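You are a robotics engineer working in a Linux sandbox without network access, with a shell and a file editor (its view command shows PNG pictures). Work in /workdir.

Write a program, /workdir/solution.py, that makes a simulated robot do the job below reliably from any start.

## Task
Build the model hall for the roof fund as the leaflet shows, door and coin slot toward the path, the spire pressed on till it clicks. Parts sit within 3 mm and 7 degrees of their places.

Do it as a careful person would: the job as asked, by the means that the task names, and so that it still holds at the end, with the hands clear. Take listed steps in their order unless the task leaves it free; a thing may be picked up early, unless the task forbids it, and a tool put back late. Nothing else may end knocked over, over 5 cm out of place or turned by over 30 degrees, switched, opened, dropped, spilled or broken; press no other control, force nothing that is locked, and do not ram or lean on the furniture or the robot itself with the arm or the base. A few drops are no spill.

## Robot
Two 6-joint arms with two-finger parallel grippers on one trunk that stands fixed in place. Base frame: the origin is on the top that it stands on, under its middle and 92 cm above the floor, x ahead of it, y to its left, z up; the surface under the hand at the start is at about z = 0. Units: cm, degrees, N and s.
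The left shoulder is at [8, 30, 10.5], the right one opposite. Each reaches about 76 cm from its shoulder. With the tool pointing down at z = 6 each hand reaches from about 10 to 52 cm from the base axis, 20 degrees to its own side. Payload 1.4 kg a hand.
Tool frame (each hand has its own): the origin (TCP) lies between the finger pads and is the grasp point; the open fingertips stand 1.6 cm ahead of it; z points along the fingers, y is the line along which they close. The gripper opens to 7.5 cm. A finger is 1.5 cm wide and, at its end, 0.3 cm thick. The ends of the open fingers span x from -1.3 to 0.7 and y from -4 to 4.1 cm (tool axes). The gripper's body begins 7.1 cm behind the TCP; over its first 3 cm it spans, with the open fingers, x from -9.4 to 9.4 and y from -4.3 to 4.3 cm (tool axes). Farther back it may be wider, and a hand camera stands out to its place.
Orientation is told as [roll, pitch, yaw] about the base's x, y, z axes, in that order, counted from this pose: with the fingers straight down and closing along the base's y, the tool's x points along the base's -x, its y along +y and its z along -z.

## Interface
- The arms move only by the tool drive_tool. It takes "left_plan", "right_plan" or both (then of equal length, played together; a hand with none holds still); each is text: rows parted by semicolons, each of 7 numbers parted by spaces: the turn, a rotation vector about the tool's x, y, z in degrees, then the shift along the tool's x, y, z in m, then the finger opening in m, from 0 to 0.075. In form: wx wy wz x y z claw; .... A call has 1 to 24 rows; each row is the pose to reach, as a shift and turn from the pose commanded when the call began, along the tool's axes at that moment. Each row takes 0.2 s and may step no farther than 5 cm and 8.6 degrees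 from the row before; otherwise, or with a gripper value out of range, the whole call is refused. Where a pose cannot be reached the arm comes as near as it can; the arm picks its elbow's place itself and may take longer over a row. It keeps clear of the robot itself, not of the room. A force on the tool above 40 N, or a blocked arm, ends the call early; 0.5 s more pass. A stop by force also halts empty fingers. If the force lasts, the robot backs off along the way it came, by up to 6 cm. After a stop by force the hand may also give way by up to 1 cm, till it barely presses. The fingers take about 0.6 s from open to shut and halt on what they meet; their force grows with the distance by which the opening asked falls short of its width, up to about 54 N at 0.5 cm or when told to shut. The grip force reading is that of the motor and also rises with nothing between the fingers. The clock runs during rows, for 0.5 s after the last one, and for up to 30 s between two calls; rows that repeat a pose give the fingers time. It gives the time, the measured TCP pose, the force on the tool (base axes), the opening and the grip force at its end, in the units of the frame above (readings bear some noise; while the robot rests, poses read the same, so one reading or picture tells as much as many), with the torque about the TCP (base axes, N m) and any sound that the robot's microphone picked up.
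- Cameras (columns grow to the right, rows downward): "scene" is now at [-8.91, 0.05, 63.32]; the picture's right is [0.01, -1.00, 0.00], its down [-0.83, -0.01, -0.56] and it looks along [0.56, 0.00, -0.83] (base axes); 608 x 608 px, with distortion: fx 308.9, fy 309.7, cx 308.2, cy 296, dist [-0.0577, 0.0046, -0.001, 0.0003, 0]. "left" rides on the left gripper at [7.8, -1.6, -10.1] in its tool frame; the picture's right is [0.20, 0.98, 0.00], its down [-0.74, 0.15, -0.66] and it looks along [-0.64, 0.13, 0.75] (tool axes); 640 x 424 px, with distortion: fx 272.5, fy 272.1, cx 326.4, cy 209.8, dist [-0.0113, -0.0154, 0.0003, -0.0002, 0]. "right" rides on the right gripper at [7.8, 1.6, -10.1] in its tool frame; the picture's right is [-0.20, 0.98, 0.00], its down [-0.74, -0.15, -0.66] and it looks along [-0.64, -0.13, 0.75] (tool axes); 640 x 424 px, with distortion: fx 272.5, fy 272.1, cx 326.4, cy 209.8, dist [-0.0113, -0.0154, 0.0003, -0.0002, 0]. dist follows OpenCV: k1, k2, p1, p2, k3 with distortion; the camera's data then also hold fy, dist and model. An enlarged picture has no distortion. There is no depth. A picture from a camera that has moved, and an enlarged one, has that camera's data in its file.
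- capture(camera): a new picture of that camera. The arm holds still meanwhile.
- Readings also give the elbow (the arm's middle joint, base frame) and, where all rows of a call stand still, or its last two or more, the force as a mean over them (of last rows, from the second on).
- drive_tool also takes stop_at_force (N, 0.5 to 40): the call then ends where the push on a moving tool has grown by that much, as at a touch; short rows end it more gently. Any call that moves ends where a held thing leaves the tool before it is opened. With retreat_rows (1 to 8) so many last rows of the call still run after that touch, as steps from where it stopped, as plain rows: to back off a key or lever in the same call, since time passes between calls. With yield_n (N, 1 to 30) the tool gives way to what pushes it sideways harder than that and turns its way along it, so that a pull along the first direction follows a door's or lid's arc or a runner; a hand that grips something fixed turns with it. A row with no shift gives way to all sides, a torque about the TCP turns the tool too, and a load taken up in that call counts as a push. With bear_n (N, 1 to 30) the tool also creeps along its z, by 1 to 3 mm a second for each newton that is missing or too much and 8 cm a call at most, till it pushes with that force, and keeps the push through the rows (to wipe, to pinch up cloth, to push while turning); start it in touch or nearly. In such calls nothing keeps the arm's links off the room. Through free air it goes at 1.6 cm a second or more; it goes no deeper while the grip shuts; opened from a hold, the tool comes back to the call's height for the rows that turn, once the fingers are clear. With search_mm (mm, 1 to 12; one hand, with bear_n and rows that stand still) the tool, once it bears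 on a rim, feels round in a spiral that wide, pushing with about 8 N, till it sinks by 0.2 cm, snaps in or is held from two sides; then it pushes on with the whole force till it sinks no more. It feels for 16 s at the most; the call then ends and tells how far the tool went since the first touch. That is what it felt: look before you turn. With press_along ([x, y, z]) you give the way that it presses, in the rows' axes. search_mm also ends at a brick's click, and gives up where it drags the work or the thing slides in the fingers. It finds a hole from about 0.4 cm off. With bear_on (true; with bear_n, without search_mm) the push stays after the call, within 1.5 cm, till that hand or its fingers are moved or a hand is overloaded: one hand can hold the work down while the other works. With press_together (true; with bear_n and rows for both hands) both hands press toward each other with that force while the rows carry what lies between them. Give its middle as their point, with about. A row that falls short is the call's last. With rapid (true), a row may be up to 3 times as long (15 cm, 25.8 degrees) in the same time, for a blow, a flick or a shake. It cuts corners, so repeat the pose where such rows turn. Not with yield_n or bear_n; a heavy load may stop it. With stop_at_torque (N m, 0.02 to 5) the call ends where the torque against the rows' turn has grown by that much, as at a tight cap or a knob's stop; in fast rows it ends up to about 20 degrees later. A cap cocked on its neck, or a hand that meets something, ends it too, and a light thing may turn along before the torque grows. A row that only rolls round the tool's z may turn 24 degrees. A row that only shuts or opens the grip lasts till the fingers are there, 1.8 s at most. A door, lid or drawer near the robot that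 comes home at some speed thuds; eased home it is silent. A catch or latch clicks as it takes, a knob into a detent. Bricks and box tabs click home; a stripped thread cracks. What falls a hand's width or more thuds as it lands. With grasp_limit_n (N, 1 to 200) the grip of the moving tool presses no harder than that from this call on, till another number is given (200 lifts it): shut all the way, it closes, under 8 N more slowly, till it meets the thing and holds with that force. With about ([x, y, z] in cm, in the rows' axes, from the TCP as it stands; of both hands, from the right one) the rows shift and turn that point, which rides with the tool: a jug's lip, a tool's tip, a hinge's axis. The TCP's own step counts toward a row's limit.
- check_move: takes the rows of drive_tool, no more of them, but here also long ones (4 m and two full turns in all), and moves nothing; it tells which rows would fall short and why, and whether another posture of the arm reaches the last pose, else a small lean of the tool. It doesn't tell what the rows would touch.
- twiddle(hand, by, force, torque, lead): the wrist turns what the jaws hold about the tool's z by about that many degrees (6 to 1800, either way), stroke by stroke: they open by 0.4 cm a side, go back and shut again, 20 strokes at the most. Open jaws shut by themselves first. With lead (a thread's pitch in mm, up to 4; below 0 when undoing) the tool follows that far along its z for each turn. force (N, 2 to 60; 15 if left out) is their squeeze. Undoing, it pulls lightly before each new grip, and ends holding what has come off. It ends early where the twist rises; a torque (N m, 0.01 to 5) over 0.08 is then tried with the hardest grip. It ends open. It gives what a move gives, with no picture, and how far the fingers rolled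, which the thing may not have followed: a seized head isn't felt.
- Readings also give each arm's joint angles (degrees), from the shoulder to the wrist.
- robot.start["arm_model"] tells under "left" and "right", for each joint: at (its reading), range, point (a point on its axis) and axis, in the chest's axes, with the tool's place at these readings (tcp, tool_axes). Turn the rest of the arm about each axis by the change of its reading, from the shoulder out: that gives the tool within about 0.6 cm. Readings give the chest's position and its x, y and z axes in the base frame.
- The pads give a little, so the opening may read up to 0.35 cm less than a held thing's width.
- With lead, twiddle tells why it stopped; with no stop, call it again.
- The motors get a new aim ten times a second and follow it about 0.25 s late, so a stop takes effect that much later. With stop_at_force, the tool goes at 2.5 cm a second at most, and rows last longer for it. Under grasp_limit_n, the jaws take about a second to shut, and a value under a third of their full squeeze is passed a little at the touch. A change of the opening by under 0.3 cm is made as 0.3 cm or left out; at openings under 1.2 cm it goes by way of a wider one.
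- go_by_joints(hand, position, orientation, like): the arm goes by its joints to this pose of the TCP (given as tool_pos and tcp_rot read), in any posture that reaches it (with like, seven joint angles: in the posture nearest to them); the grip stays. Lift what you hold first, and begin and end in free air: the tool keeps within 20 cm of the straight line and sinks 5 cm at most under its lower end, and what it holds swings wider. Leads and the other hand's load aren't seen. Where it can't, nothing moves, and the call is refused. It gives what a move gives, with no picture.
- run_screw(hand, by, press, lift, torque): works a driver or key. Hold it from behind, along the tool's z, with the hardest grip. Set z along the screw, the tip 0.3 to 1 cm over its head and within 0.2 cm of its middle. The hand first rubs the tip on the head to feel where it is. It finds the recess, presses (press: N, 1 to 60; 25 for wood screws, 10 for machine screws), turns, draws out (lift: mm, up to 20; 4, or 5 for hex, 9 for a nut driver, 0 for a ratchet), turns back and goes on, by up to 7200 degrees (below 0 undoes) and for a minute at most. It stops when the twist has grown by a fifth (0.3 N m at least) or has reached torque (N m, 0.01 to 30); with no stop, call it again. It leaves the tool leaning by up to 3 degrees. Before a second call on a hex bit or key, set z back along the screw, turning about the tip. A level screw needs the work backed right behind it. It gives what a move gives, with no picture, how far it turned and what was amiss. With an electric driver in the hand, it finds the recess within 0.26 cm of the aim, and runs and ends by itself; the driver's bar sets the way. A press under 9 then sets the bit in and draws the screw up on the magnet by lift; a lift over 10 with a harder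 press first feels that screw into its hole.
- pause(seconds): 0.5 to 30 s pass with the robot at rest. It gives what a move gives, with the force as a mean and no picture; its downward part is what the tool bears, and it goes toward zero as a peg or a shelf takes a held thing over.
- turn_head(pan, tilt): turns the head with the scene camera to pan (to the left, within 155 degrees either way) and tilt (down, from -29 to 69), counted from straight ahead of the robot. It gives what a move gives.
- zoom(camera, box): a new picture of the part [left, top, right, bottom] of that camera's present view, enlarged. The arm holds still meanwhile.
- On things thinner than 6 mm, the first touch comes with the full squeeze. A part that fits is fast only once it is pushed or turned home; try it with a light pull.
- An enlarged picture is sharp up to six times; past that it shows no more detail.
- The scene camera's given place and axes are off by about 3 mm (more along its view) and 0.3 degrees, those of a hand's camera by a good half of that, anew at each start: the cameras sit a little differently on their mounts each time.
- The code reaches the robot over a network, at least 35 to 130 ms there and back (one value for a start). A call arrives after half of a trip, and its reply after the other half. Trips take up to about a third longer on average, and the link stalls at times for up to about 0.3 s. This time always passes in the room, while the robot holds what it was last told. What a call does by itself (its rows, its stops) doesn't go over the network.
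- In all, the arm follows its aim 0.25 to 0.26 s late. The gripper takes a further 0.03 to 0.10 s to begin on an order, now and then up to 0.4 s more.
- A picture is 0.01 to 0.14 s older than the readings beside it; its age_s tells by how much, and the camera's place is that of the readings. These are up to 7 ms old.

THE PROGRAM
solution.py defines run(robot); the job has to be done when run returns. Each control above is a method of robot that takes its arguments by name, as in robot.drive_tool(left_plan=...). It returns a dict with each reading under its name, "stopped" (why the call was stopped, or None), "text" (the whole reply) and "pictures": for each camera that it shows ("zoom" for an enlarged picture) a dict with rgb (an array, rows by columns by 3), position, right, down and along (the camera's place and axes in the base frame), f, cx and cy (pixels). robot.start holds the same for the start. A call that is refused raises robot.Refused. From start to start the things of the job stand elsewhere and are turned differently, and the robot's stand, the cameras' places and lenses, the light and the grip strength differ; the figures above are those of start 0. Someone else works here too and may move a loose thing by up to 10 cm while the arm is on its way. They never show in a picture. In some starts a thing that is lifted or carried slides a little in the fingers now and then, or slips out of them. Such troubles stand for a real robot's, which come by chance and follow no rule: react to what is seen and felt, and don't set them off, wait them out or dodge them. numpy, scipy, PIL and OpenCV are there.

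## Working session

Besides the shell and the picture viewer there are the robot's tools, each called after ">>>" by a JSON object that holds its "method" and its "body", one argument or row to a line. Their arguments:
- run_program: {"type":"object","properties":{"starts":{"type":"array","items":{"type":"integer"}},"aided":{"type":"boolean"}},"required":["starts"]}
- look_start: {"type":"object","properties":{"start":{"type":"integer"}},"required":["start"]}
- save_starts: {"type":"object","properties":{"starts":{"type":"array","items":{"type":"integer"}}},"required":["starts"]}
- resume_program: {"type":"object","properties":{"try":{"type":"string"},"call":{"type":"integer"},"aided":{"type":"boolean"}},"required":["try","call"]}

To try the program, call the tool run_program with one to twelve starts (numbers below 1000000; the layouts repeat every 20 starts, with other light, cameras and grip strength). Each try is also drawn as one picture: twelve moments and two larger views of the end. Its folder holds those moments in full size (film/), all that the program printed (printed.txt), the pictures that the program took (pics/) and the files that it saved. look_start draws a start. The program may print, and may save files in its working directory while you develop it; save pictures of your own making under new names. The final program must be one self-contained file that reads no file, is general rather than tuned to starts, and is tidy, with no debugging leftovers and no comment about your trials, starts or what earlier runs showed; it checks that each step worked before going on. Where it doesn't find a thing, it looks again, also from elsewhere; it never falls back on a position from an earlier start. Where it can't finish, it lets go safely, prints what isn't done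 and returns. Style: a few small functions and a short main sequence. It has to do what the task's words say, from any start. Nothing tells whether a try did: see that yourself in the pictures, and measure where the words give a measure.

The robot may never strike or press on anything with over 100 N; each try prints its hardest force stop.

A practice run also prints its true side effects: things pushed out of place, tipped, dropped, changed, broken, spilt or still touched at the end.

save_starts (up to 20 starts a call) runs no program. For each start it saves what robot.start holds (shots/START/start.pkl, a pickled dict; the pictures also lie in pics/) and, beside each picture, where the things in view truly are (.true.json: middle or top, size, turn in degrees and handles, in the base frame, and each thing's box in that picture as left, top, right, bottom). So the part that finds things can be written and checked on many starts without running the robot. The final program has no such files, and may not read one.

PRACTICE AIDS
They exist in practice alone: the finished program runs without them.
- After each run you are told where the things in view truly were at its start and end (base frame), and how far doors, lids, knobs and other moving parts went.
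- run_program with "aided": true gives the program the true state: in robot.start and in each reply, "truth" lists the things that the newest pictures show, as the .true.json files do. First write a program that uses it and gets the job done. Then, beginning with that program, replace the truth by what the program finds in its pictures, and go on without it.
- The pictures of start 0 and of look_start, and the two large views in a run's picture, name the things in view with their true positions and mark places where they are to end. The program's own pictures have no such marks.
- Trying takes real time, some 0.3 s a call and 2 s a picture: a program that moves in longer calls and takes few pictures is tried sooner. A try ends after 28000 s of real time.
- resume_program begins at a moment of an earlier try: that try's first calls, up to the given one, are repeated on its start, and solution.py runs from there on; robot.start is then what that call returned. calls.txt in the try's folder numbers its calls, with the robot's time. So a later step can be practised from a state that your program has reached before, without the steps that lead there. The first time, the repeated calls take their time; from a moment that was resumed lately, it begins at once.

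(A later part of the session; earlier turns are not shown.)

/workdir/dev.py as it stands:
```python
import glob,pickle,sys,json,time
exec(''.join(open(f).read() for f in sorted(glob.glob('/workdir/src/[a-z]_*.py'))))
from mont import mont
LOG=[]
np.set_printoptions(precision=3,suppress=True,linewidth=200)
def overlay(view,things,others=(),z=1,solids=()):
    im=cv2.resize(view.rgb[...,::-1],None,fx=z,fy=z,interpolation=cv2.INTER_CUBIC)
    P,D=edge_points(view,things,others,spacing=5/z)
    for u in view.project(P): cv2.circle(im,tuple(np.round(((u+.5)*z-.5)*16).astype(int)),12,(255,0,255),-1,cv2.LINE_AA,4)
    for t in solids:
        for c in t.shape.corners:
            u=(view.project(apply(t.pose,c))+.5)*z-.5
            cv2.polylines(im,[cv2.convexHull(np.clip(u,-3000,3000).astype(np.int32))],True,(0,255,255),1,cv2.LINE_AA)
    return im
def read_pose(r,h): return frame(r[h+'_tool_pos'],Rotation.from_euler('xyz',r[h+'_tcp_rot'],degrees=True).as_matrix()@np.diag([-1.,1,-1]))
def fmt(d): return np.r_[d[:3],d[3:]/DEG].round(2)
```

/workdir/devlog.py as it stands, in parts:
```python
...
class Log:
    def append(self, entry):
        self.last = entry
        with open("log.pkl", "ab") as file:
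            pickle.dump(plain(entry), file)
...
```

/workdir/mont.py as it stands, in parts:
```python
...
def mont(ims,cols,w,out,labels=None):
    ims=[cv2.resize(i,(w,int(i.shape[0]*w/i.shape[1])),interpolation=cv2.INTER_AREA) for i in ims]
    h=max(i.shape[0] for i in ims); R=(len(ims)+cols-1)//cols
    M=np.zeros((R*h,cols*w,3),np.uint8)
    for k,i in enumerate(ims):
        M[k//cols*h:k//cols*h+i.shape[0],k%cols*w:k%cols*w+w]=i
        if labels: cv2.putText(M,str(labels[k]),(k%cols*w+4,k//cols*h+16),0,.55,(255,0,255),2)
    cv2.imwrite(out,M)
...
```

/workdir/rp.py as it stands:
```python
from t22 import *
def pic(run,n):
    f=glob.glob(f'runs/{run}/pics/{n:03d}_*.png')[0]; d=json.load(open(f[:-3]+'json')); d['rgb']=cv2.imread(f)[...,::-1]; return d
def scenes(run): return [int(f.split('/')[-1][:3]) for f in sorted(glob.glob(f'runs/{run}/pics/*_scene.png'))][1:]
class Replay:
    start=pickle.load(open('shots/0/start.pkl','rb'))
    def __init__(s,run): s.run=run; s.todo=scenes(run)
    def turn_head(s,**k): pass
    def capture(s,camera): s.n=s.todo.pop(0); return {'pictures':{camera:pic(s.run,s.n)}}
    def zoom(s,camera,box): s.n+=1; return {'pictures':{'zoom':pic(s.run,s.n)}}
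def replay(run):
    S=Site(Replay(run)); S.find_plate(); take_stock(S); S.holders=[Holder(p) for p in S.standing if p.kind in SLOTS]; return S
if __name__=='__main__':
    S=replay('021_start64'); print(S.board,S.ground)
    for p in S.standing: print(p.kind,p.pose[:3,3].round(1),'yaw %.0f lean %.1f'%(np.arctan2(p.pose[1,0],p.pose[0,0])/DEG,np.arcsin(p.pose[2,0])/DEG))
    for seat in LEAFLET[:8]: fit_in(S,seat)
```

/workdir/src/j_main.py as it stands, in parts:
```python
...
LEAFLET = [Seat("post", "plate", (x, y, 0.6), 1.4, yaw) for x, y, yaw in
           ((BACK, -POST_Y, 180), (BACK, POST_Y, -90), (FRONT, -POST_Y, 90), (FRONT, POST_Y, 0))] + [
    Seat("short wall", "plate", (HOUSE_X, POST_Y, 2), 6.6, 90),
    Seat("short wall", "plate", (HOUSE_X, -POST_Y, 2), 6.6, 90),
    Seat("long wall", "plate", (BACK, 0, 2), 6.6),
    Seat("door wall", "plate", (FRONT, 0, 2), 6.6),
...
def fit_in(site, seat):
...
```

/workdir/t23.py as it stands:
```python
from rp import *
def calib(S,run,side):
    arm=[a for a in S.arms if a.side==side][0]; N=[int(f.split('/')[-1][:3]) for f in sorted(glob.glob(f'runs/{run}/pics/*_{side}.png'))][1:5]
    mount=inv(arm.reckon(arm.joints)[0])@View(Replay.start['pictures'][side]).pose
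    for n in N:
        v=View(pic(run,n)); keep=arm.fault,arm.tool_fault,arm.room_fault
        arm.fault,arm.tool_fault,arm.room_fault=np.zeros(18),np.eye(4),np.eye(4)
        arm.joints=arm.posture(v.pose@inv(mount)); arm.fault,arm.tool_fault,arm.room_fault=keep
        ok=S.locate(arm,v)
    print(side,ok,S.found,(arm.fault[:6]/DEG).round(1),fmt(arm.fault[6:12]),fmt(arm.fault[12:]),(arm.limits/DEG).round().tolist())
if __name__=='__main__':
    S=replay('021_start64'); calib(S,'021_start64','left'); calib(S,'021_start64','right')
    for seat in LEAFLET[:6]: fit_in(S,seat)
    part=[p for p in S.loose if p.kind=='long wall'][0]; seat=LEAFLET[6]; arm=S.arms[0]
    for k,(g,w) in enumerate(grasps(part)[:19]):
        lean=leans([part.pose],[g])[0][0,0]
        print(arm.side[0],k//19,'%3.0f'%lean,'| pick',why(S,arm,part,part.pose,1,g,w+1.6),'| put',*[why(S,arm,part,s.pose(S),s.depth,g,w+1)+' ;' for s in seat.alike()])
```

View /workdir/runs/022_start63/film.png

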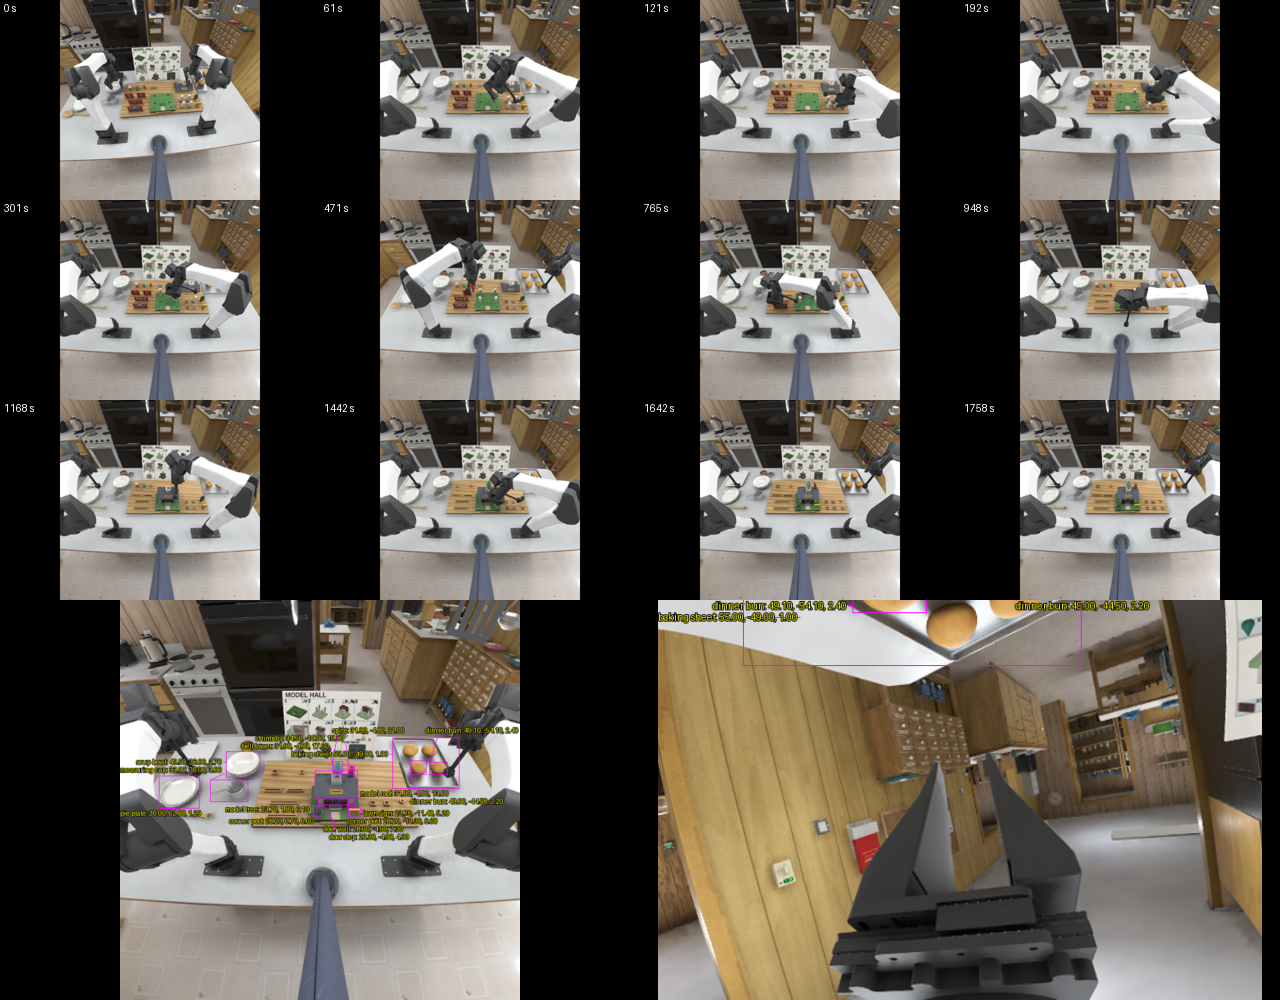

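```bash
cd /workdir && grep "^l 0" o2.txt | cut -c1-200 | sed -n 5,16p; cat t22.py | head -30; cat > t28.py <<'P'
from t23 import *
S=replay('021_start64'); calib(S,'021_start64','left'); calib(S,'021_start64','right')
for seat in LEAFLET:
    try: fit_in(S,seat)
    except Trouble as e: print('!!!',e)
P
export OMP_NUM_THREADS=1 OPENBLAS_NUM_THREADS=1; timeout 400 python3 t28.py | cut -c1-110
```

```text
l 0  -8 | pick m9(j3) e82 m15(j3) e88 cam23.8 c0.8 | put m-3(j3) e49 m10(j5) e68 cam38.4 cinf ; m-29(j3) e1 m-3(j3) e37 cam29.4 cinf ;
l 0  -4 | pick m9(j3) e82 m16(j3) e88 cam24.0 c0.8 | put m-6(j3) e45 m9(j5) e65 cam39.0 cinf ; m-23(j3) e9 m-0(j3) e40 cam29.0 cinf ;
l 0  -0 | pick m10(j3) e82 m16(j3) e88 cam24.2 c0.8 | put m-10(j3) e41 m7(j5) e62 cam39.5 cinf ; m-19(j3) e15 m3(j3) e44 cam28.7 cinf ;
l 0   4 | pick m9(j3) e82 m16(j3) e88 cam24.4 c0.8 | put m-13(j3) e37 m5(j5) e59 cam39.9 cinf ; m-15(j3) e21 m6(j3) e47 cam28.4 cinf ;
l 0   8 | pick m9(j3) e82 m15(j3) e88 cam24.6 c0.8 | put m-17(j3) e33 m2(j3) e56 cam40.4 cinf ; m-11(j3) e25 m9(j3) e50 cam28.1 cinf ;
l 0  12 | pick m9(j3) e82 m15(j3) e88 cam24.9 c0.8 | put m-21(j3) e29 m-1(j3) e53 cam40.8 cinf ; m-8(j3) e30 m12(j3) e53 cam27.9 cinf ;
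l 0  16 | pick m8(j3) e82 m14(j3) e87 cam25.1 c0.9 | put m-25(j3) e24 m-5(j3) e49 cam41.3 cinf ; m-4(j3) e34 m15(j3) e56 cam27.7 cinf ;
l 0  20 | pick m7(j3) e82 m13(j3) e87 cam25.3 c1.1 | put m-30(j3) e19 m-8(j3) e46 cam41.6 cinf ; m-1(j3) e37 m18(j3) e59 cam27.5 cinf ;
l 0  24 | pick m6(j3) e81 m12(j3) e87 cam25.5 c1.3 | put m-35(j3) e12 m-12(j3) e42 cam42.0 cinf ; m2(j3) e41 m20(j3) e62 cam27.4 c3.7 ;
l 0  28 | pick m5(j3) e81 m11(j3) e86 cam25.6 c1.6 | put m-41(j3) e4 m-16(j3) e38 cam42.3 cinf ; m5(j3) e45 m23(j3) e65 cam27.3 c2.7 ;
l 0  32 | pick m4(j3) e81 m9(j3) e86 cam25.8 c2.8 | put unreach ; m7(j3) e48 m25(j3) e68 cam27.2 c2.5 ;
l 0  36 | pick m2(j3) e81 m8(j3) e86 cam25.9 cinf | put unreach ; m10(j3) e51 m28(j3) e70 cam27.1 c3.7 ;
from tplan import *
import dev,collections
def why(site, arm, part, place, depth, grasp, opening):
    pose, others = place @ grasp, [t for t in site.standing if t is not part]
    rise = max(clear_height(part, place, grasp), depth + 1); out=[]
    for h in (rise,0):
        q=arm.posture(raised(pose,h))
        if q is None: return 'unreach'
        m=np.minimum(q-arm.limits[:,0],arm.limits[:,1]-q)/DEG
        out.append('m%.0f(j%d) e%.0f'%(m.min(),m.argmin(),q[2]/DEG-28))
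    return ' '.join(out)+' cam%.1f'%norm(((pose @ arm.mount)[:3, 3] - arm.pivots[1])[:2])+' c%.1f'%stance_cost(site,arm,part,place,depth,grasp,opening,0)
if __name__=='__main__':
  S=layout(np.array((0,5)))
  for seat in LEAFLET[:6]: fit_in(S,seat)
  part=[p for p in S.loose if p.kind=='long wall'][0]; seat=LEAFLET[6]
  for arm in S.arms:
    for k,(g,w) in enumerate(grasps(part)):
        lean=leans([part.pose],[g])[0][0,0]
        if round(lean)%8: continue
        print(arm.side[0],k//19,'%3.0f'%lean,'| pick',why(S,arm,part,part.pose,1,g,w+1.6),'| put',*[why(S,arm,part,s.pose(S),s.depth,g,w+1)+' ;' for s in seat.alike()])
left True 0.9600931655818061 [ 1.1 -1.5 -2.1 -4.6 -0.3  4.8] [ 0.24 -0.26 -0.02  0.1  -0.26  0.  ] [-2.08  0.5
right True 0.9024114818897417 [-0.2  0.  -0.9  0.4 -0.2 -1. ] [-0.32 -0.1  -0.11 -0.   -0.16  0.02] [-0.32  0.
   post       13.3 r w1.8 lean 20->20 yaw 0->90 to d1.4 [35.  5.  7.] 26s [0]
   post       3.5 l w1.8 lean 24->24 yaw -90->0 to d1.4 [35.  5.  7.] 3s [0]
   post       2.9 l w1.8 lean 24->24 yaw 0->-90 to d1.4 [35. 16.  7.] 2s [0]
   post       2.6 r w1.8 lean 16->16 yaw 0->90 to d1.4 [28.  5.  7.] 1s [0]
   post       2.8 l w1.8 lean 24->24 yaw -90->-90 to d1.4 [28. 16.  7.] 1s [0]
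   short wall 3.7 l w0.5 lean 16->16 yaw 90->0 to d6.6 [32. 16.  8.] 1s [0]
   short wall 5.2 l w0.5 lean 24->24 yaw -90->0 to d6.6 [32.  5.  8.] 1s [0]
   long wall  4.5 l w0.5 lean 28->28 yaw -90->-90 to d6.6 [35. 10.  8.] 1s [0]
   door wall  3.8 l w0.8 lean 16->16 yaw -90->-90 to d6.6 [28. 10.  8.] 0s [0]
   step       16.0 l w2.2 lean 8->8 yaw -90->-90 to d0.0 [23. 10.  6.] 3s [0]
   step       5.2 l w4.4 lean 40->40 yaw 0->0 to d0.5 [26. 10.  5.] 1s [0]
   roof       3.4 r w3.4 lean 40->40 yaw -0->0 to d0.8 [32. 10. 14.] 1s [0]
   chimney    3.1 l w1.6 lean 28->28 yaw 1->0 to d1.0 [34.  5. 17.] 1s [0]
   tower      3.1 l w2.6 lean 32->32 yaw -0->0 to d1.0 [32. 10. 18.] 1s [0]
   spire      3.7 l w3.2 lean 32->32 yaw 0->-30 to d1.0 [32. 10. 22.] 4s [0]
   sign       5.0 r w4.0 lean 36->36 yaw 0->0 to d1.5 [24.  4.  6.] 1s [0]
   tree       3.4 l w3.0 lean 36->36 yaw -60->0 to d1.5 [24. 17.  7.] 6s [0]
```

```bash
cd /workdir && ./final.sh && cp solution.py final_023.py && rm -rf src_023 && cp -r src src_023 && grep -n "#" solution.py | cut -c1-170
```

```text
undefined set()
unused set()
unused attrs set()
1937 lines; longest 143
22:# ---------------------------------------------------------------- poses (4 x 4, cm)
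62:# ---------------------------------------------------------------- shapes
203:# ---------------------------------------------------------------- the kit (cm; z up from each part's foot)
206:BOARD = 2.0  # the thickness of the board that the kit stands on
207:# the slots of the holders that the parts come in: along x, along y, and deep
264:    shape.edges = [edge for edge in shape.edges if edge[0][2] != 5.08]  # the crown's shoulder is smooth
295:# a finger's sections: the place along the tool's z, its ends in x, and its thickness
297:# a finger's outline before the hand camera, with y counted from its pad
340:# ---------------------------------------------------------------- fitting shapes to pictures
583:# ---------------------------------------------------------------- the arms
587:PLAY = np.array([0.5, 1.3, 1.1, 1.1, 0.7, 0.7]) * DEG  # how far friction lets each joint trail its command
589:SHOULDER = np.eye(6)[1]  # the joint that alone lowers the hand almost straight down
591:STIFFNESS = np.array([120, 120, 120, 40, 40, 40.0])  # N m a radian, at the most
593:# how far the joints' readings, the hand camera's mount and the head camera's idea of the room may be off
595:SLACK = np.diag(np.repeat([0.11, 0.35 * DEG], 3) ** 2)  # the part of the tool's pose that no calibration tells
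877:# ---------------------------------------------------------------- finding parts in the head camera
879:# hue (degrees), its tolerance, and the ranges of saturation and of brightness against the table's white
1014:# ---------------------------------------------------------------- the work place
1245:# ---------------------------------------------------------------- finding a part that has fallen over
1368:# ---------------------------------------------------------------- seats, and the choice of hand and grasp
1496:    gaps[-1] += 0.4 * part.fell  # the fingertips may graze the floor
1515:        self.blind = (lean < -33) & [[one.depth > 0] for one in self.seats]  # the camera would be too low to see a socket
1552:# ---------------------------------------------------------------- picking
1640:# ---------------------------------------------------------------- placing
1814:# ---------------------------------------------------------------- the leaflet's steps
1933:    except Exception as trouble:  # whatever went wrong, the hands are to let go
```

>>> {"method": "run_program", "body": {
  "starts": [81,83,84,85,89,91,72,73,74,75,76,77]
}}

```text
start 81: the program ran to its end; ended at 1444 s after 819 calls; force stops 0; side effects: none; picture: runs/023_start81/film.png
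truly, at the start (base frame, cm): corner post middle [23.8, -19.8, 6.0], turned -90.0 degrees; corner post middle [23.8, -25.3, 6.0], turned -90.0 degrees; corner post middle [29.3, -19.8, 6.0], turned -90.0 degrees; corner post middle [29.3, -25.3, 6.0], turned -90.0 degrees; door wall middle [23.8, 15.2, 5.3], turned -90.0 degrees; long window wall middle [29.8, 15.2, 5.3], turned -90.0 degrees; short window wall middle [35.8, 11.2, 5.3], turned -90.0 degrees; short window wall middle [35.8, 20.7, 5.3], turned -90.0 degrees; model roof middle [44.3, -25.3, 5.2], turned -90.0 degrees; bell tower middle [45.8, 21.2, 4.4], turned -90.0 degrees; chimney middle [45.8, 9.2, 3.8], turned -90.0 degrees; door step middle [45.8, 1.2, 2.8], turned -90.0 degrees; lawn sign middle [23.8, -31.8, 4.7], turned -90.0 degrees; model tree middle [30.3, -31.8, 5.6], turned -90.0 degrees; spire middle [45.8, 15.2, 4.0], turned -90.0 degrees; measuring cup middle [33.9, 38.0, 3.0], turned 110.0 degrees
truly, at the end (base frame, cm): corner post middle [28.2, -10.4, 6.6], turned -1.0 degrees; corner post middle [28.2, 0.6, 6.6], turned -90.0 degrees; door wall middle [28.1, -4.9, 7.3], turned -90.0 degrees; model roof middle [31.9, -5.0, 13.0], turned -90.0 degrees; bell tower middle [31.9, -5.0, 17.6], turned 180.0 degrees; chimney middle [34.5, -10.2, 15.8], turned -180.0 degrees; door step middle [26.3, -4.9, 4.3], turned -91.0 degrees; lawn sign middle [23.7, -11.5, 5.2], turned -90.0 degrees; model tree middle [23.7, 1.7, 6.1], turned -30.0 degrees; spire middle [31.9, -5.0, 21.0], turned -121.0 degrees; measuring cup middle [33.9, 38.0, 3.0], turned 110.0 degrees; dinner bun middle [49.0, -44.5, 2.2]; dinner bun middle [49.1, -54.1, 2.4]; soup bowl middle [49.5, 36.0, 2.7], turned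 90.0 degrees; pie plate middle [36.0, 62.0, 1.2], turned 90.0 degrees; baking sheet middle [55.0, -49.0, 1.0], turned 180.0 degrees
truly, parts that move: kitchen scale tare button slides from 0 (shut) to 2 (open) mm: -0 at the start, -0 to -0 on the way, -0 at the end
The hall is built.

start 83: the program ran to its end; ended at 1468 s after 799 calls; force stops 0; side effects: none; picture: runs/023_start83/film.png
truly, at the start (base frame, cm): corner post middle [23.8, -19.8, 6.0], turned -90.0 degrees; corner post middle [23.8, -25.3, 6.0], turned -90.0 degrees; corner post middle [29.3, -19.8, 6.0], turned -90.0 degrees; corner post middle [29.3, -25.3, 6.0], turned -90.0 degrees; door wall middle [23.8, 15.2, 5.3], turned -90.0 degrees; long window wall middle [29.8, 15.2, 5.3], turned -90.0 degrees; short window wall middle [35.8, 11.2, 5.3], turned -90.0 degrees; short window wall middle [35.8, 20.7, 5.3], turned -90.0 degrees; model roof middle [44.3, -25.3, 5.2], turned -90.0 degrees; bell tower middle [45.8, 21.2, 4.4], turned -90.0 degrees; chimney middle [45.8, 9.2, 3.8], turned -90.0 degrees; door step middle [45.8, 1.2, 2.8], turned -90.0 degrees; lawn sign middle [23.8, -31.8, 4.7], turned -90.0 degrees; model tree middle [30.3, -31.8, 5.6], turned -90.0 degrees; spire middle [45.8, 15.2, 4.0], turned -90.0 degrees; measuring cup middle [33.9, 38.0, 3.0], turned 110.0 degrees
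truly, at the end (base frame, cm): corner post middle [28.2, -10.3, 6.6], turned 0.0 degrees; corner post middle [28.2, 0.7, 6.6], turned -89.0 degrees; door wall middle [28.1, -4.9, 7.3], turned -90.0 degrees; model roof middle [32.0, -4.9, 13.0], turned -90.0 degrees; bell tower middle [32.0, -4.9, 17.6], turned 180.0 degrees; chimney middle [34.6, -10.1, 15.8], turned 180.0 degrees; door step middle [26.3, -4.8, 4.3], turned -90.0 degrees; lawn sign middle [23.7, -11.4, 5.2], turned -90.0 degrees; model tree middle [23.7, 1.8, 6.1], turned -30.0 degrees; spire middle [32.0, -4.9, 21.0], turned -121.0 degrees; measuring cup middle [33.9, 38.0, 3.0], turned 110.0 degrees; dinner bun middle [49.0, -44.5, 2.2]; dinner bun middle [49.1, -54.1, 2.4]; soup bowl middle [49.5, 36.0, 2.7], turned 90.0 degrees; pie plate middle [36.0, 62.0, 1.2], turned 90.0 degrees; baking sheet middle [55.0, -49.0, 1.0], turned 180.0 degrees
truly, parts that move: kitchen scale tare button slides from 0 (shut) to 2 (open) mm: -0 at the start, -0 to -0 on the way, -0 at the end
The hall is built.

start 84: the program ran to its end; ended at 1294 s after 764 calls; force stops 0; side effects: none; picture: runs/023_start84/film.png
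truly, at the start (base frame, cm): corner post middle [23.8, -4.8, 6.0], turned -90.0 degrees; corner post middle [23.8, -10.3, 6.0], turned -90.0 degrees; corner post middle [29.3, -4.8, 6.0], turned -90.0 degrees; corner post middle [29.3, -10.3, 6.0], turned -90.0 degrees; door wall middle [23.8, 30.2, 5.3], turned -90.0 degrees; long window wall middle [29.8, 30.2, 5.3], turned -90.0 degrees; short window wall middle [35.8, 26.2, 5.3], turned -90.0 degrees; short window wall middle [35.8, 35.7, 5.3], turned -90.0 degrees; model roof middle [44.3, -10.3, 5.2], turned -90.0 degrees; bell tower middle [45.8, 36.2, 4.4], turned -90.0 degrees; chimney middle [45.8, 24.2, 3.8], turned -90.0 degrees; door step middle [45.8, 16.2, 2.8], turned -90.0 degrees; lawn sign middle [23.8, -16.8, 4.7], turned -90.0 degrees; model tree middle [30.3, -16.8, 5.6], turned -90.0 degrees; spire middle [45.8, 30.2, 4.0], turned -90.0 degrees; dinner bun middle [49.0, -29.5, 2.2]
truly, at the end (base frame, cm): corner post middle [28.2, 4.6, 6.6], turned 0.0 degrees; corner post middle [28.2, 15.7, 6.6], turned -90.0 degrees; door wall middle [28.1, 10.1, 7.3], turned -90.0 degrees; model roof middle [32.0, 10.0, 13.0], turned -90.0 degrees; bell tower middle [32.0, 10.0, 17.6], turned -90.0 degrees; chimney middle [34.6, 4.9, 15.8], turned -90.0 degrees; door step middle [26.3, 10.2, 4.3], turned -90.0 degrees; lawn sign middle [23.7, 3.6, 5.2], turned -90.0 degrees; model tree middle [23.7, 16.7, 6.1], turned -29.0 degrees; spire middle [32.0, 10.0, 21.0], turned -121.0 degrees; measuring cup middle [33.9, 53.0, 3.0], turned 110.0 degrees; dinner bun middle [49.1, -39.1, 2.4]; soup bowl middle [49.5, 51.0, 2.7], turned 90.0 degrees; dinner bun middle [49.0, -29.5, 2.2]; baking sheet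 middle [55.0, -34.0, 1.0], turned 180.0 degrees; dinner bun middle [61.2, -38.9, 2.3]
The hall is built.

start 85: the program ran to its end; ended at 1273 s after 752 calls; force stops 0; side effects: none; picture: runs/023_start85/film.png
truly, at the start (base frame, cm): corner post middle [23.8, -19.8, 6.0], turned -90.0 degrees; corner post middle [23.8, -25.3, 6.0], turned -90.0 degrees; corner post middle [29.3, -19.8, 6.0], turned -90.0 degrees; corner post middle [29.3, -25.3, 6.0], turned -90.0 degrees; door wall middle [23.8, 15.2, 5.3], turned -90.0 degrees; long window wall middle [29.8, 15.2, 5.3], turned -90.0 degrees; short window wall middle [35.8, 11.2, 5.3], turned -90.0 degrees; short window wall middle [35.8, 20.7, 5.3], turned -90.0 degrees; model roof middle [44.3, -25.3, 5.2], turned -90.0 degrees; bell tower middle [45.8, 21.2, 4.4], turned -90.0 degrees; chimney middle [45.8, 9.2, 3.8], turned -90.0 degrees; door step middle [45.8, 1.2, 2.8], turned -90.0 degrees; lawn sign middle [23.8, -31.8, 4.7], turned -90.0 degrees; model tree middle [30.3, -31.8, 5.6], turned -90.0 degrees; spire middle [45.8, 15.2, 4.0], turned -90.0 degrees; measuring cup middle [33.9, 38.0, 3.0], turned 110.0 degrees
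truly, at the end (base frame, cm): corner post middle [28.2, -10.4, 6.6], turned 0.0 degrees; corner post middle [28.2, 0.6, 6.6], turned -89.0 degrees; door wall middle [28.1, -4.9, 7.3], turned -90.0 degrees; model roof middle [31.8, -4.8, 13.0], turned -90.0 degrees; bell tower middle [31.9, -4.8, 17.6], turned -180.0 degrees; chimney middle [34.4, -10.0, 15.8], turned -180.0 degrees; door step middle [26.3, -4.8, 4.3], turned -90.0 degrees; lawn sign middle [23.7, -11.5, 5.2], turned -90.0 degrees; model tree middle [23.7, 1.7, 6.1], turned -30.0 degrees; spire middle [31.9, -4.8, 21.0], turned -120.0 degrees; measuring cup middle [33.9, 38.0, 3.0], turned 110.0 degrees; dinner bun middle [49.0, -44.5, 2.2]; soup bowl middle [49.5, 36.0, 2.7], turned 90.0 degrees; dinner bun middle [49.1, -54.1, 2.4]; pie plate middle [36.0, 62.0, 1.2], turned 90.0 degrees; baking sheet middle [55.0, -49.0, 1.0], turned 180.0 degrees
truly, parts that move: kitchen scale tare button slides from 0 (shut) to 2 (open) mm: -0 at the start, -0 to -0 on the way, -0 at the end
The hall is built.

start 89: the program ran to its end; ended at 1208 s after 720 calls; force stops 0; side effects: none; picture: runs/023_start89/film.png
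truly, at the start (base frame, cm): corner post middle [18.8, -4.8, 6.0], turned -90.0 degrees; corner post middle [18.8, -10.3, 6.0], turned -90.0 degrees; corner post middle [24.3, -4.8, 6.0], turned -90.0 degrees; corner post middle [24.3, -10.3, 6.0], turned -90.0 degrees; door wall middle [18.8, 30.2, 5.3], turned -90.0 degrees; long window wall middle [24.8, 30.2, 5.3], turned -90.0 degrees; short window wall middle [30.8, 26.2, 5.3], turned -90.0 degrees; short window wall middle [30.8, 35.7, 5.3], turned -90.0 degrees; model roof middle [39.3, -10.3, 5.2], turned -90.0 degrees; bell tower middle [40.8, 36.2, 4.4], turned -90.0 degrees; chimney middle [40.8, 24.2, 3.8], turned -90.0 degrees; door step middle [40.8, 16.2, 2.8], turned -90.0 degrees; lawn sign middle [18.8, -16.8, 4.7], turned -90.0 degrees; model tree middle [25.3, -16.8, 5.6], turned -90.0 degrees; spire middle [40.8, 30.2, 4.0], turned -90.0 degrees; dinner bun middle [44.0, -29.5, 2.2]
truly, at the end (base frame, cm): corner post middle [23.2, 4.7, 6.6], turned 0.0 degrees; corner post middle [23.2, 15.7, 6.6], turned -90.0 degrees; door wall middle [23.1, 10.2, 7.3], turned -90.0 degrees; model roof middle [26.9, 10.1, 13.0], turned -90.0 degrees; bell tower middle [26.9, 10.1, 17.6], turned -179.0 degrees; chimney middle [29.5, 4.9, 15.8], turned -180.0 degrees; door step middle [21.3, 10.2, 4.3], turned -90.0 degrees; lawn sign middle [18.7, 3.6, 5.2], turned -90.0 degrees; model tree middle [18.7, 16.8, 6.1], turned 0.0 degrees; spire middle [26.9, 10.1, 21.0], turned -149.0 degrees; measuring cup middle [28.9, 53.0, 3.0], turned 110.0 degrees; dinner bun middle [44.1, -39.1, 2.4]; soup bowl middle [44.5, 51.0, 2.7], turned 90.0 degrees; dinner bun middle [44.0, -29.5, 2.2]; baking sheet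 middle [50.0, -34.0, 1.0], turned 180.0 degrees; dinner bun middle [56.2, -38.9, 2.3]
The hall is built.

start 91: the program ran to its end; ended at 1131 s after 665 calls; force stops 0; side effects: none; picture: runs/023_start91/film.png
truly, at the start (base frame, cm): corner post middle [18.8, 0.2, 6.0], turned -90.0 degrees; corner post middle [18.8, -5.3, 6.0], turned -90.0 degrees; corner post middle [24.3, 0.2, 6.0], turned -90.0 degrees; corner post middle [24.3, -5.3, 6.0], turned -90.0 degrees; door wall middle [18.8, 35.2, 5.3], turned -90.0 degrees; long window wall middle [24.8, 35.2, 5.3], turned -90.0 degrees; short window wall middle [30.8, 31.2, 5.3], turned -90.0 degrees; short window wall middle [30.8, 40.7, 5.3], turned -90.0 degrees; model roof middle [39.3, -5.3, 5.2], turned -90.0 degrees; bell tower middle [40.8, 41.2, 4.4], turned -90.0 degrees; chimney middle [40.8, 29.2, 3.8], turned -90.0 degrees; door step middle [40.8, 21.2, 2.8], turned -90.0 degrees; lawn sign middle [18.8, -11.8, 4.7], turned -90.0 degrees; model tree middle [25.3, -11.8, 5.6], turned -90.0 degrees; spire middle [40.8, 35.2, 4.0], turned -90.0 degrees; dinner bun middle [44.1, -34.1, 2.4]
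truly, at the end (base frame, cm): corner post middle [23.2, 9.6, 6.6], turned 0.0 degrees; corner post middle [23.2, 20.6, 6.6], turned -90.0 degrees; door wall middle [23.1, 15.1, 7.3], turned -90.0 degrees; model roof middle [26.9, 15.2, 13.0], turned -90.0 degrees; bell tower middle [26.9, 15.2, 17.6], turned -180.0 degrees; chimney middle [29.5, 10.0, 15.8], turned -89.0 degrees; door step middle [21.3, 15.2, 4.3], turned -90.0 degrees; lawn sign middle [18.7, 8.5, 5.2], turned -90.0 degrees; model tree middle [18.7, 21.7, 6.1], turned 1.0 degrees; spire middle [26.9, 15.2, 21.0], turned -121.0 degrees; measuring cup middle [28.9, 58.0, 3.0], turned 110.0 degrees; dinner bun middle [44.1, -34.1, 2.4]; soup bowl middle [44.5, 56.0, 2.7], turned 90.0 degrees; dinner bun middle [56.2, -33.9, 2.3]; dinner bun middle [44.0, -24.5, 2.2]; baking sheet middle [50.0, -29.0, 1.0], turned 180.0 degrees
The hall is built.

start 72: the program ran to its end; ended at 1398 s after 779 calls; force stops 0; side effects: none; picture: runs/023_start72/film.png
truly, at the start (base frame, cm): corner post middle [23.8, -9.8, 6.0], turned -90.0 degrees; corner post middle [23.8, -15.3, 6.0], turned -90.0 degrees; corner post middle [29.3, -9.8, 6.0], turned -90.0 degrees; corner post middle [29.3, -15.3, 6.0], turned -90.0 degrees; door wall middle [23.8, 25.2, 5.3], turned -90.0 degrees; long window wall middle [29.8, 25.2, 5.3], turned -90.0 degrees; short window wall middle [35.8, 21.2, 5.3], turned -90.0 degrees; short window wall middle [35.8, 30.7, 5.3], turned -90.0 degrees; model roof middle [44.3, -15.3, 5.2], turned -90.0 degrees; bell tower middle [45.8, 31.2, 4.4], turned -90.0 degrees; chimney middle [45.8, 19.2, 3.8], turned -90.0 degrees; door step middle [45.8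, 11.2, 2.8], turned -90.0 degrees; lawn sign middle [23.8, -21.8, 4.7], turned -90.0 degrees; model tree middle [30.3, -21.8, 5.6], turned -90.0 degrees; spire middle [45.8, 25.2, 4.0], turned -90.0 degrees; dinner bun middle [49.0, -34.5, 2.2]
truly, at the end (base frame, cm): corner post middle [28.3, -0.4, 6.6], turned 0.0 degrees; corner post middle [28.2, 10.6, 6.6], turned -90.0 degrees; door wall middle [28.1, 5.2, 7.3], turned -90.0 degrees; model roof middle [31.8, 5.2, 13.0], turned -90.0 degrees; bell tower middle [31.8, 5.2, 17.6], turned 180.0 degrees; chimney middle [34.4, 0.0, 15.8], turned -179.0 degrees; door step middle [26.3, 5.2, 4.3], turned -90.0 degrees; lawn sign middle [23.8, -1.5, 5.2], turned -90.0 degrees; model tree middle [23.7, 11.7, 6.1], turned -60.0 degrees; spire middle [31.8, 5.2, 21.0], turned -179.0 degrees; measuring cup middle [33.9, 48.0, 3.0], turned 110.0 degrees; dinner bun middle [49.1, -44.1, 2.4]; soup bowl middle [49.5, 46.0, 2.7], turned 90.0 degrees; dinner bun middle [49.0, -34.5, 2.2]; baking sheet middle [55.0, -39.0, 1.0], turned 180.0 degrees; dinner bun middle [61.2, -43.9, 2.3]
truly, parts that move: kitchen scale tare button slides from 0 (shut) to 2 (open) mm: -0 at the start, -0 to -0 on the way, -0 at the end
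Trying anew: the hand camera does not show what it should
The hall is built.

start 73: the program ran to its end; ended at 1281 s after 735 calls; force stops 0; side effects: none; picture: runs/023_start73/film.png
truly, at the start (base frame, cm): corner post middle [23.8, -9.8, 6.0], turned -90.0 degrees; corner post middle [23.8, -15.3, 6.0], turned -90.0 degrees; corner post middle [29.3, -9.8, 6.0], turned -90.0 degrees; corner post middle [29.3, -15.3, 6.0], turned -90.0 degrees; door wall middle [23.8, 25.2, 5.3], turned -90.0 degrees; long window wall middle [29.8, 25.2, 5.3], turned -90.0 degrees; short window wall middle [35.8, 21.2, 5.3], turned -90.0 degrees; short window wall middle [35.8, 30.7, 5.3], turned -90.0 degrees; model roof middle [44.3, -15.3, 5.2], turned -90.0 degrees; bell tower middle [45.8, 31.2, 4.4], turned -90.0 degrees; chimney middle [45.8, 19.2, 3.8], turned -90.0 degrees; door step middle [45.8, 11.2, 2.8], turned -90.0 degrees; lawn sign middle [23.8, -21.8, 4.7], turned -90.0 degrees; model tree middle [30.3, -21.8, 5.6], turned -90.0 degrees; spire middle [45.8, 25.2, 4.0], turned -90.0 degrees; dinner bun middle [49.0, -34.5, 2.2]
truly, at the end (base frame, cm): corner post middle [28.2, -0.4, 6.6], turned 0.0 degrees; corner post middle [28.2, 10.6, 6.6], turned -89.0 degrees; door wall middle [28.1, 5.1, 7.3], turned -90.0 degrees; model roof middle [31.9, 5.1, 13.0], turned -90.0 degrees; bell tower middle [31.9, 5.0, 17.6], turned -90.0 degrees; chimney middle [34.5, -0.2, 15.8], turned -180.0 degrees; door step middle [26.3, 5.2, 4.3], turned -90.0 degrees; lawn sign middle [23.7, -1.5, 5.2], turned -90.0 degrees; model tree middle [23.6, 11.7, 6.1], turned -60.0 degrees; spire middle [31.9, 5.0, 21.0], turned -149.0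 degrees; measuring cup middle [33.9, 48.0, 3.0], turned 110.0 degrees; dinner bun middle [49.1, -44.1, 2.4]; soup bowl middle [49.5, 46.0, 2.7], turned 90.0 degrees; dinner bun middle [49.0, -34.5, 2.2]; baking sheet middle [55.0, -39.0, 1.0], turned 180.0 degrees; dinner bun middle [61.2, -43.9, 2.3]
truly, parts that move: kitchen scale tare button slides from 0 (shut) to 2 (open) mm: -0 at the start, -0 to -0 on the way, -0 at the end
The hall is built.

start 74: the program ran to its end; ended at 1411 s after 814 calls; force stops 0; side effects: none; picture: runs/023_start74/film.png
truly, at the start (base frame, cm): corner post middle [23.8, -9.8, 6.0], turned -90.0 degrees; corner post middle [23.8, -15.3, 6.0], turned -90.0 degrees; corner post middle [29.3, -9.8, 6.0], turned -90.0 degrees; corner post middle [29.3, -15.3, 6.0], turned -90.0 degrees; door wall middle [23.8, 25.2, 5.3], turned -90.0 degrees; long window wall middle [29.8, 25.2, 5.3], turned -90.0 degrees; short window wall middle [35.8, 21.2, 5.3], turned -90.0 degrees; short window wall middle [35.8, 30.7, 5.3], turned -90.0 degrees; model roof middle [44.3, -15.3, 5.2], turned -90.0 degrees; bell tower middle [45.8, 31.2, 4.4], turned -90.0 degrees; chimney middle [45.8, 19.2, 3.8], turned -90.0 degrees; door step middle [45.8, 11.2, 2.8], turned -90.0 degrees; lawn sign middle [23.8, -21.8, 4.7], turned -90.0 degrees; model tree middle [30.3, -21.8, 5.6], turned -90.0 degrees; spire middle [45.8, 25.2, 4.0], turned -90.0 degrees; dinner bun middle [49.0, -34.5, 2.2]
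truly, at the end (base frame, cm): corner post middle [28.1, -0.3, 6.6], turned 0.0 degrees; corner post middle [28.1, 10.7, 6.6], turned -90.0 degrees; door wall middle [28.0, 5.1, 7.3], turned -90.0 degrees; model roof middle [31.8, 5.1, 13.0], turned -90.0 degrees; bell tower middle [31.8, 5.1, 17.6], turned -180.0 degrees; chimney middle [34.4, -0.1, 15.8], turned -180.0 degrees; door step middle [26.2, 5.2, 4.3], turned -90.0 degrees; lawn sign middle [23.6, -1.4, 5.2], turned -90.0 degrees; model tree middle [23.6, 11.7, 6.1], turned -61.0 degrees; spire middle [31.8, 5.1, 21.0], turned -150.0 degrees; measuring cup middle [33.9, 48.0, 3.0], turned 110.0 degrees; soup bowl middle [49.5, 46.0, 2.7], turned 90.0 degrees; dinner bun middle [49.1, -44.1, 2.4]; dinner bun middle [49.0, -34.5, 2.2]; baking sheet middle [55.0, -39.0, 1.0], turned 180.0 degrees; dinner bun middle [61.2, -43.9, 2.3]
truly, parts that move: kitchen scale tare button slides from 0 (shut) to 2 (open) mm: -0 at the start, -0 to -0 on the way, -0 at the end
Trying anew: the step is not seen in the fingers
Trying anew: the step is not seen in the fingers
Trying anew: the step is not seen in the fingers
Trying anew: the step is not seen in the fingers
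Trying anew: the step is not seen in the fingers
Trying anew: the step was put back
The hall is built.

start 75: the program ran to its end; ended at 1331 s after 763 calls; force stops 0; side effects: none; picture: runs/023_start75/film.png
truly, at the start (base frame, cm): corner post middle [23.8, -9.8, 6.0], turned -90.0 degrees; corner post middle [23.8, -15.3, 6.0], turned -90.0 degrees; corner post middle [29.3, -9.8, 6.0], turned -90.0 degrees; corner post middle [29.3, -15.3, 6.0], turned -90.0 degrees; door wall middle [23.8, 25.2, 5.3], turned -90.0 degrees; long window wall middle [29.8, 25.2, 5.3], turned -90.0 degrees; short window wall middle [35.8, 21.2, 5.3], turned -90.0 degrees; short window wall middle [35.8, 30.7, 5.3], turned -90.0 degrees; model roof middle [44.3, -15.3, 5.2], turned -90.0 degrees; bell tower middle [45.8, 31.2, 4.4], turned -90.0 degrees; chimney middle [45.8, 19.2, 3.8], turned -90.0 degrees; door step middle [45.8, 11.2, 2.8], turned -90.0 degrees; lawn sign middle [23.8, -21.8, 4.7], turned -90.0 degrees; model tree middle [30.3, -21.8, 5.6], turned -90.0 degrees; spire middle [45.8, 25.2, 4.0], turned -90.0 degrees; dinner bun middle [49.0, -34.5, 2.2]
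truly, at the end (base frame, cm): corner post middle [28.2, -0.3, 6.6], turned 0.0 degrees; corner post middle [28.2, 10.7, 6.6], turned -90.0 degrees; door wall middle [28.0, 5.2, 7.3], turned -90.0 degrees; model roof middle [31.8, 5.2, 13.0], turned -90.0 degrees; bell tower middle [31.8, 5.1, 17.6], turned -90.0 degrees; chimney middle [34.4, 0.0, 15.8], turned 180.0 degrees; door step middle [26.3, 5.2, 4.3], turned -89.0 degrees; lawn sign middle [23.7, -1.4, 5.2], turned -90.0 degrees; model tree middle [23.7, 11.8, 6.1], turned -61.0 degrees; spire middle [31.8, 5.1, 21.0], turned -150.0 degrees; measuring cup middle [33.9, 48.0, 3.0], turned 110.0 degrees; soup bowl middle [49.5, 46.0, 2.7], turned 90.0 degrees; dinner bun middle [49.1, -44.1, 2.4]; dinner bun middle [49.0, -34.5, 2.2]; baking sheet middle [55.0, -39.0, 1.0], turned 180.0 degrees; dinner bun middle [61.2, -43.9, 2.3]
truly, parts that move: kitchen scale tare button slides from 0 (shut) to 2 (open) mm: -0 at the start, -0 to -0 on the way, -0 at the end
The hall is built.

start 76: the program ran to its end; ended at 1289 s after 749 calls; force stops 0; side effects: none; picture: runs/023_start76/film.png
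truly, at the start (base frame, cm): corner post middle [23.8, -9.8, 6.0], turned -90.0 degrees; corner post middle [23.8, -15.3, 6.0], turned -90.0 degrees; corner post middle [29.3, -9.8, 6.0], turned -90.0 degrees; corner post middle [29.3, -15.3, 6.0], turned -90.0 degrees; door wall middle [23.8, 25.2, 5.3], turned -90.0 degrees; long window wall middle [29.8, 25.2, 5.3], turned -90.0 degrees; short window wall middle [35.8, 21.2, 5.3], turned -90.0 degrees; short window wall middle [35.8, 30.7, 5.3], turned -90.0 degrees; model roof middle [44.3, -15.3, 5.2], turned -90.0 degrees; bell tower middle [45.8, 31.2, 4.4], turned -90.0 degrees; chimney middle [45.8, 19.2, 3.8], turned -90.0 degrees; door step middle [45.8, 11.2, 2.8], turned -90.0 degrees; lawn sign middle [23.8, -21.8, 4.7], turned -90.0 degrees; model tree middle [30.3, -21.8, 5.6], turned -90.0 degrees; spire middle [45.8, 25.2, 4.0], turned -90.0 degrees; dinner bun middle [49.0, -34.5, 2.2]
truly, at the end (base frame, cm): corner post middle [28.2, -0.4, 6.6], turned 0.0 degrees; corner post middle [28.2, 10.6, 6.6], turned -90.0 degrees; door wall middle [28.0, 5.1, 7.3], turned -90.0 degrees; model roof middle [31.8, 5.1, 13.0], turned -90.0 degrees; bell tower middle [31.8, 5.0, 17.6], turned -180.0 degrees; chimney middle [34.4, -0.1, 15.8], turned -180.0 degrees; door step middle [26.2, 5.1, 4.3], turned -90.0 degrees; lawn sign middle [23.7, -1.5, 5.2], turned -89.0 degrees; model tree middle [23.6, 11.7, 6.1], turned -60.0 degrees; spire middle [31.8, 5.0, 21.0], turned -150.0 degrees; measuring cup middle [33.9, 48.0, 3.0], turned 110.0 degrees; dinner bun middle [49.1, -44.1, 2.4]; soup bowl middle [49.5, 46.0, 2.7], turned 90.0 degrees; dinner bun middle [49.0, -34.5, 2.2]; baking sheet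 middle [55.0, -39.0, 1.0], turned 180.0 degrees; dinner bun middle [61.2, -43.9, 2.3]
truly, parts that move: kitchen scale tare button slides from 0 (shut) to 2 (open) mm: -0 at the start, -0 to -0 on the way, -0 at the end
The hall is built.

start 77: the program ran to its end; ended at 1384 s after 774 calls; force stops 0; side effects: none; picture: runs/023_start77/film.png
truly, at the start (base frame, cm): corner post middle [23.8, -9.8, 6.0], turned -90.0 degrees; corner post middle [23.8, -15.3, 6.0], turned -90.0 degrees; corner post middle [29.3, -9.8, 6.0], turned -90.0 degrees; corner post middle [29.3, -15.3, 6.0], turned -90.0 degrees; door wall middle [23.8, 25.2, 5.3], turned -90.0 degrees; long window wall middle [29.8, 25.2, 5.3], turned -90.0 degrees; short window wall middle [35.8, 21.2, 5.3], turned -90.0 degrees; short window wall middle [35.8, 30.7, 5.3], turned -90.0 degrees; model roof middle [44.3, -15.3, 5.2], turned -90.0 degrees; bell tower middle [45.8, 31.2, 4.4], turned -90.0 degrees; chimney middle [45.8, 19.2, 3.8], turned -90.0 degrees; door step middle [45.8, 11.2, 2.8], turned -90.0 degrees; lawn sign middle [23.8, -21.8, 4.7], turned -90.0 degrees; model tree middle [30.3, -21.8, 5.6], turned -90.0 degrees; spire middle [45.8, 25.2, 4.0], turned -90.0 degrees; dinner bun middle [49.0, -34.5, 2.2]
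truly, at the end (base frame, cm): corner post middle [28.3, -0.4, 6.6], turned 0.0 degrees; corner post middle [28.2, 10.6, 6.6], turned -90.0 degrees; door wall middle [28.1, 5.1, 7.3], turned -90.0 degrees; model roof middle [32.0, 5.1, 13.0], turned -90.0 degrees; bell tower middle [32.0, 5.1, 17.6], turned 180.0 degrees; chimney middle [34.6, -0.1, 15.8], turned 180.0 degrees; door step middle [26.4, 5.2, 4.3], turned -90.0 degrees; lawn sign middle [23.7, -1.4, 5.2], turned -90.0 degrees; model tree middle [23.7, 11.7, 6.1], turned -59.0 degrees; spire middle [32.0, 5.1, 21.0], turned -120.0 degrees; measuring cup middle [33.9, 48.0, 3.0], turned 110.0 degrees; dinner bun middle [49.1, -44.1, 2.4]; soup bowl middle [49.5, 46.0, 2.7], turned 90.0 degrees; dinner bun middle [49.0, -34.5, 2.2]; baking sheet middle [55.0, -39.0, 1.0], turned 180.0 degrees; dinner bun middle [61.2, -43.9, 2.3]
truly, parts that move: kitchen scale tare button slides from 0 (shut) to 2 (open) mm: -0 at the start, -0 to -0 on the way, -0 at the end
The hall is built.
```

```bash
cd /workdir && cmp solution.py final_023.py && echo same && ls runs/023_start74 && export OMP_NUM_THREADS=1 && python3 - <<'P'
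import glob,cv2,numpy as np
from mont import mont
ends=[];mids=[]
for s in [81,83,84,85,89,91,72,73,74,75,76,77]:
    run=f'runs/023_start{s}'
    sc=[int(f.split('/')[-1].split('_')[0]) for f in sorted(glob.glob(run+'/pics/*_scene.png'))]
    print(s,sc)
    ends.append(glob.glob(f'{run}/pics/{sc[-1]+2:03d}_*.png')[0])
mont('end23.png',4,400,ends)
P
cat mont.py; grep -c . runs/023_start74/calls.txt
```

```text
same
calls.txt
film
film.png
pics
printed.txt
solution.py
81 [0, 7, 11, 574, 671, 730, 875]
83 [0, 7, 11, 603, 702, 755, 855]
84 [0, 7, 11, 578, 664, 724, 817]
85 [0, 7, 11, 316, 563, 675, 729, 804]
89 [0, 7, 11, 524, 616, 665, 774]
91 [0, 7, 11, 485, 573, 632, 717]
72 [0, 7, 11, 557, 658, 670, 733, 833]
73 [0, 7, 11, 570, 662, 715, 788]
74 [0, 7, 11, 471, 585, 683, 736, 869]
75 [0, 7, 11, 590, 673, 726, 818]
76 [0, 7, 11, 393, 561, 657, 714, 803]
77 [0, 7, 11, 592, 684, 731, 828]
import sys,cv2,numpy as np
def mont(ims,cols,w,out,labels=None):
    ims=[cv2.resize(i,(w,int(i.shape[0]*w/i.shape[1])),interpolation=cv2.INTER_AREA) for i in ims]
    h=max(i.shape[0] for i in ims); R=(len(ims)+cols-1)//cols
    M=np.zeros((R*h,cols*w,3),np.uint8)
    for k,i in enumerate(ims):
        M[k//cols*h:k//cols*h+i.shape[0],k%cols*w:k%cols*w+w]=i
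        if labels: cv2.putText(M,str(labels[k]),(k%cols*w+4,k//cols*h+16),0,.55,(255,0,255),2)
    cv2.imwrite(out,M)
if __name__=='__main__':
    f=sys.argv[4:]; mont([cv2.imread(x) for x in f],int(sys.argv[2]),int(sys.argv[3]),sys.argv[1],[x.split('/')[-1][:-4] for x in f])
814Traceback (most recent call last):
  File "<stdin>", line 9, in <module>
  File "/workdir/mont.py", line 3, in mont
    ims=[cv2.resize(i,(w,int(i.shape[0]*w/i.shape[1])),interpolation=cv2.INTER_AREA) for i in ims]
                             ^^^^^^^
AttributeError: 'str' object has no attribute 'shape'
```

```bash
cd /workdir && export OMP_NUM_THREADS=1 && python3 - <<'P'
import glob,cv2,numpy as np,json
from mont import mont
rd=lambda run,n: cv2.imread(glob.glob(f'{run}/pics/{n:03d}_*.png')[0])
S=[81,83,84,85,89,91,72,73,74,75,76,77]
ends=[];mids=[]
for s in S:
    run=f'runs/023_start{s}'
    sc=[int(f.split('/')[-1].split('_')[0]) for f in sorted(glob.glob(run+'/pics/*_scene.png'))]
    ends.append(rd(run,sc[-1]+2))
    n=[k for k in sc if 480<k<610][0]
    mids.append(rd(run,n+2))
mont(ends,4,420,'end23.png',S); mont(mids,4,420,'mid23.png',S)
run='runs/023_start74'; N=list(range(455,475))
mont([rd(run,n) for n in N],5,340,'s74.png',N)
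run='runs/023_start72'; N=[658+1,658+2,666,667,668,669,671,672]
mont([rd(run,n) for n in N],4,420,'s72.png',N)
P
```

```text
Traceback (most recent call last):
  File "<stdin>", line 14, in <module>
  File "<stdin>", line 3, in <lambda>
IndexError: list index out of range
```

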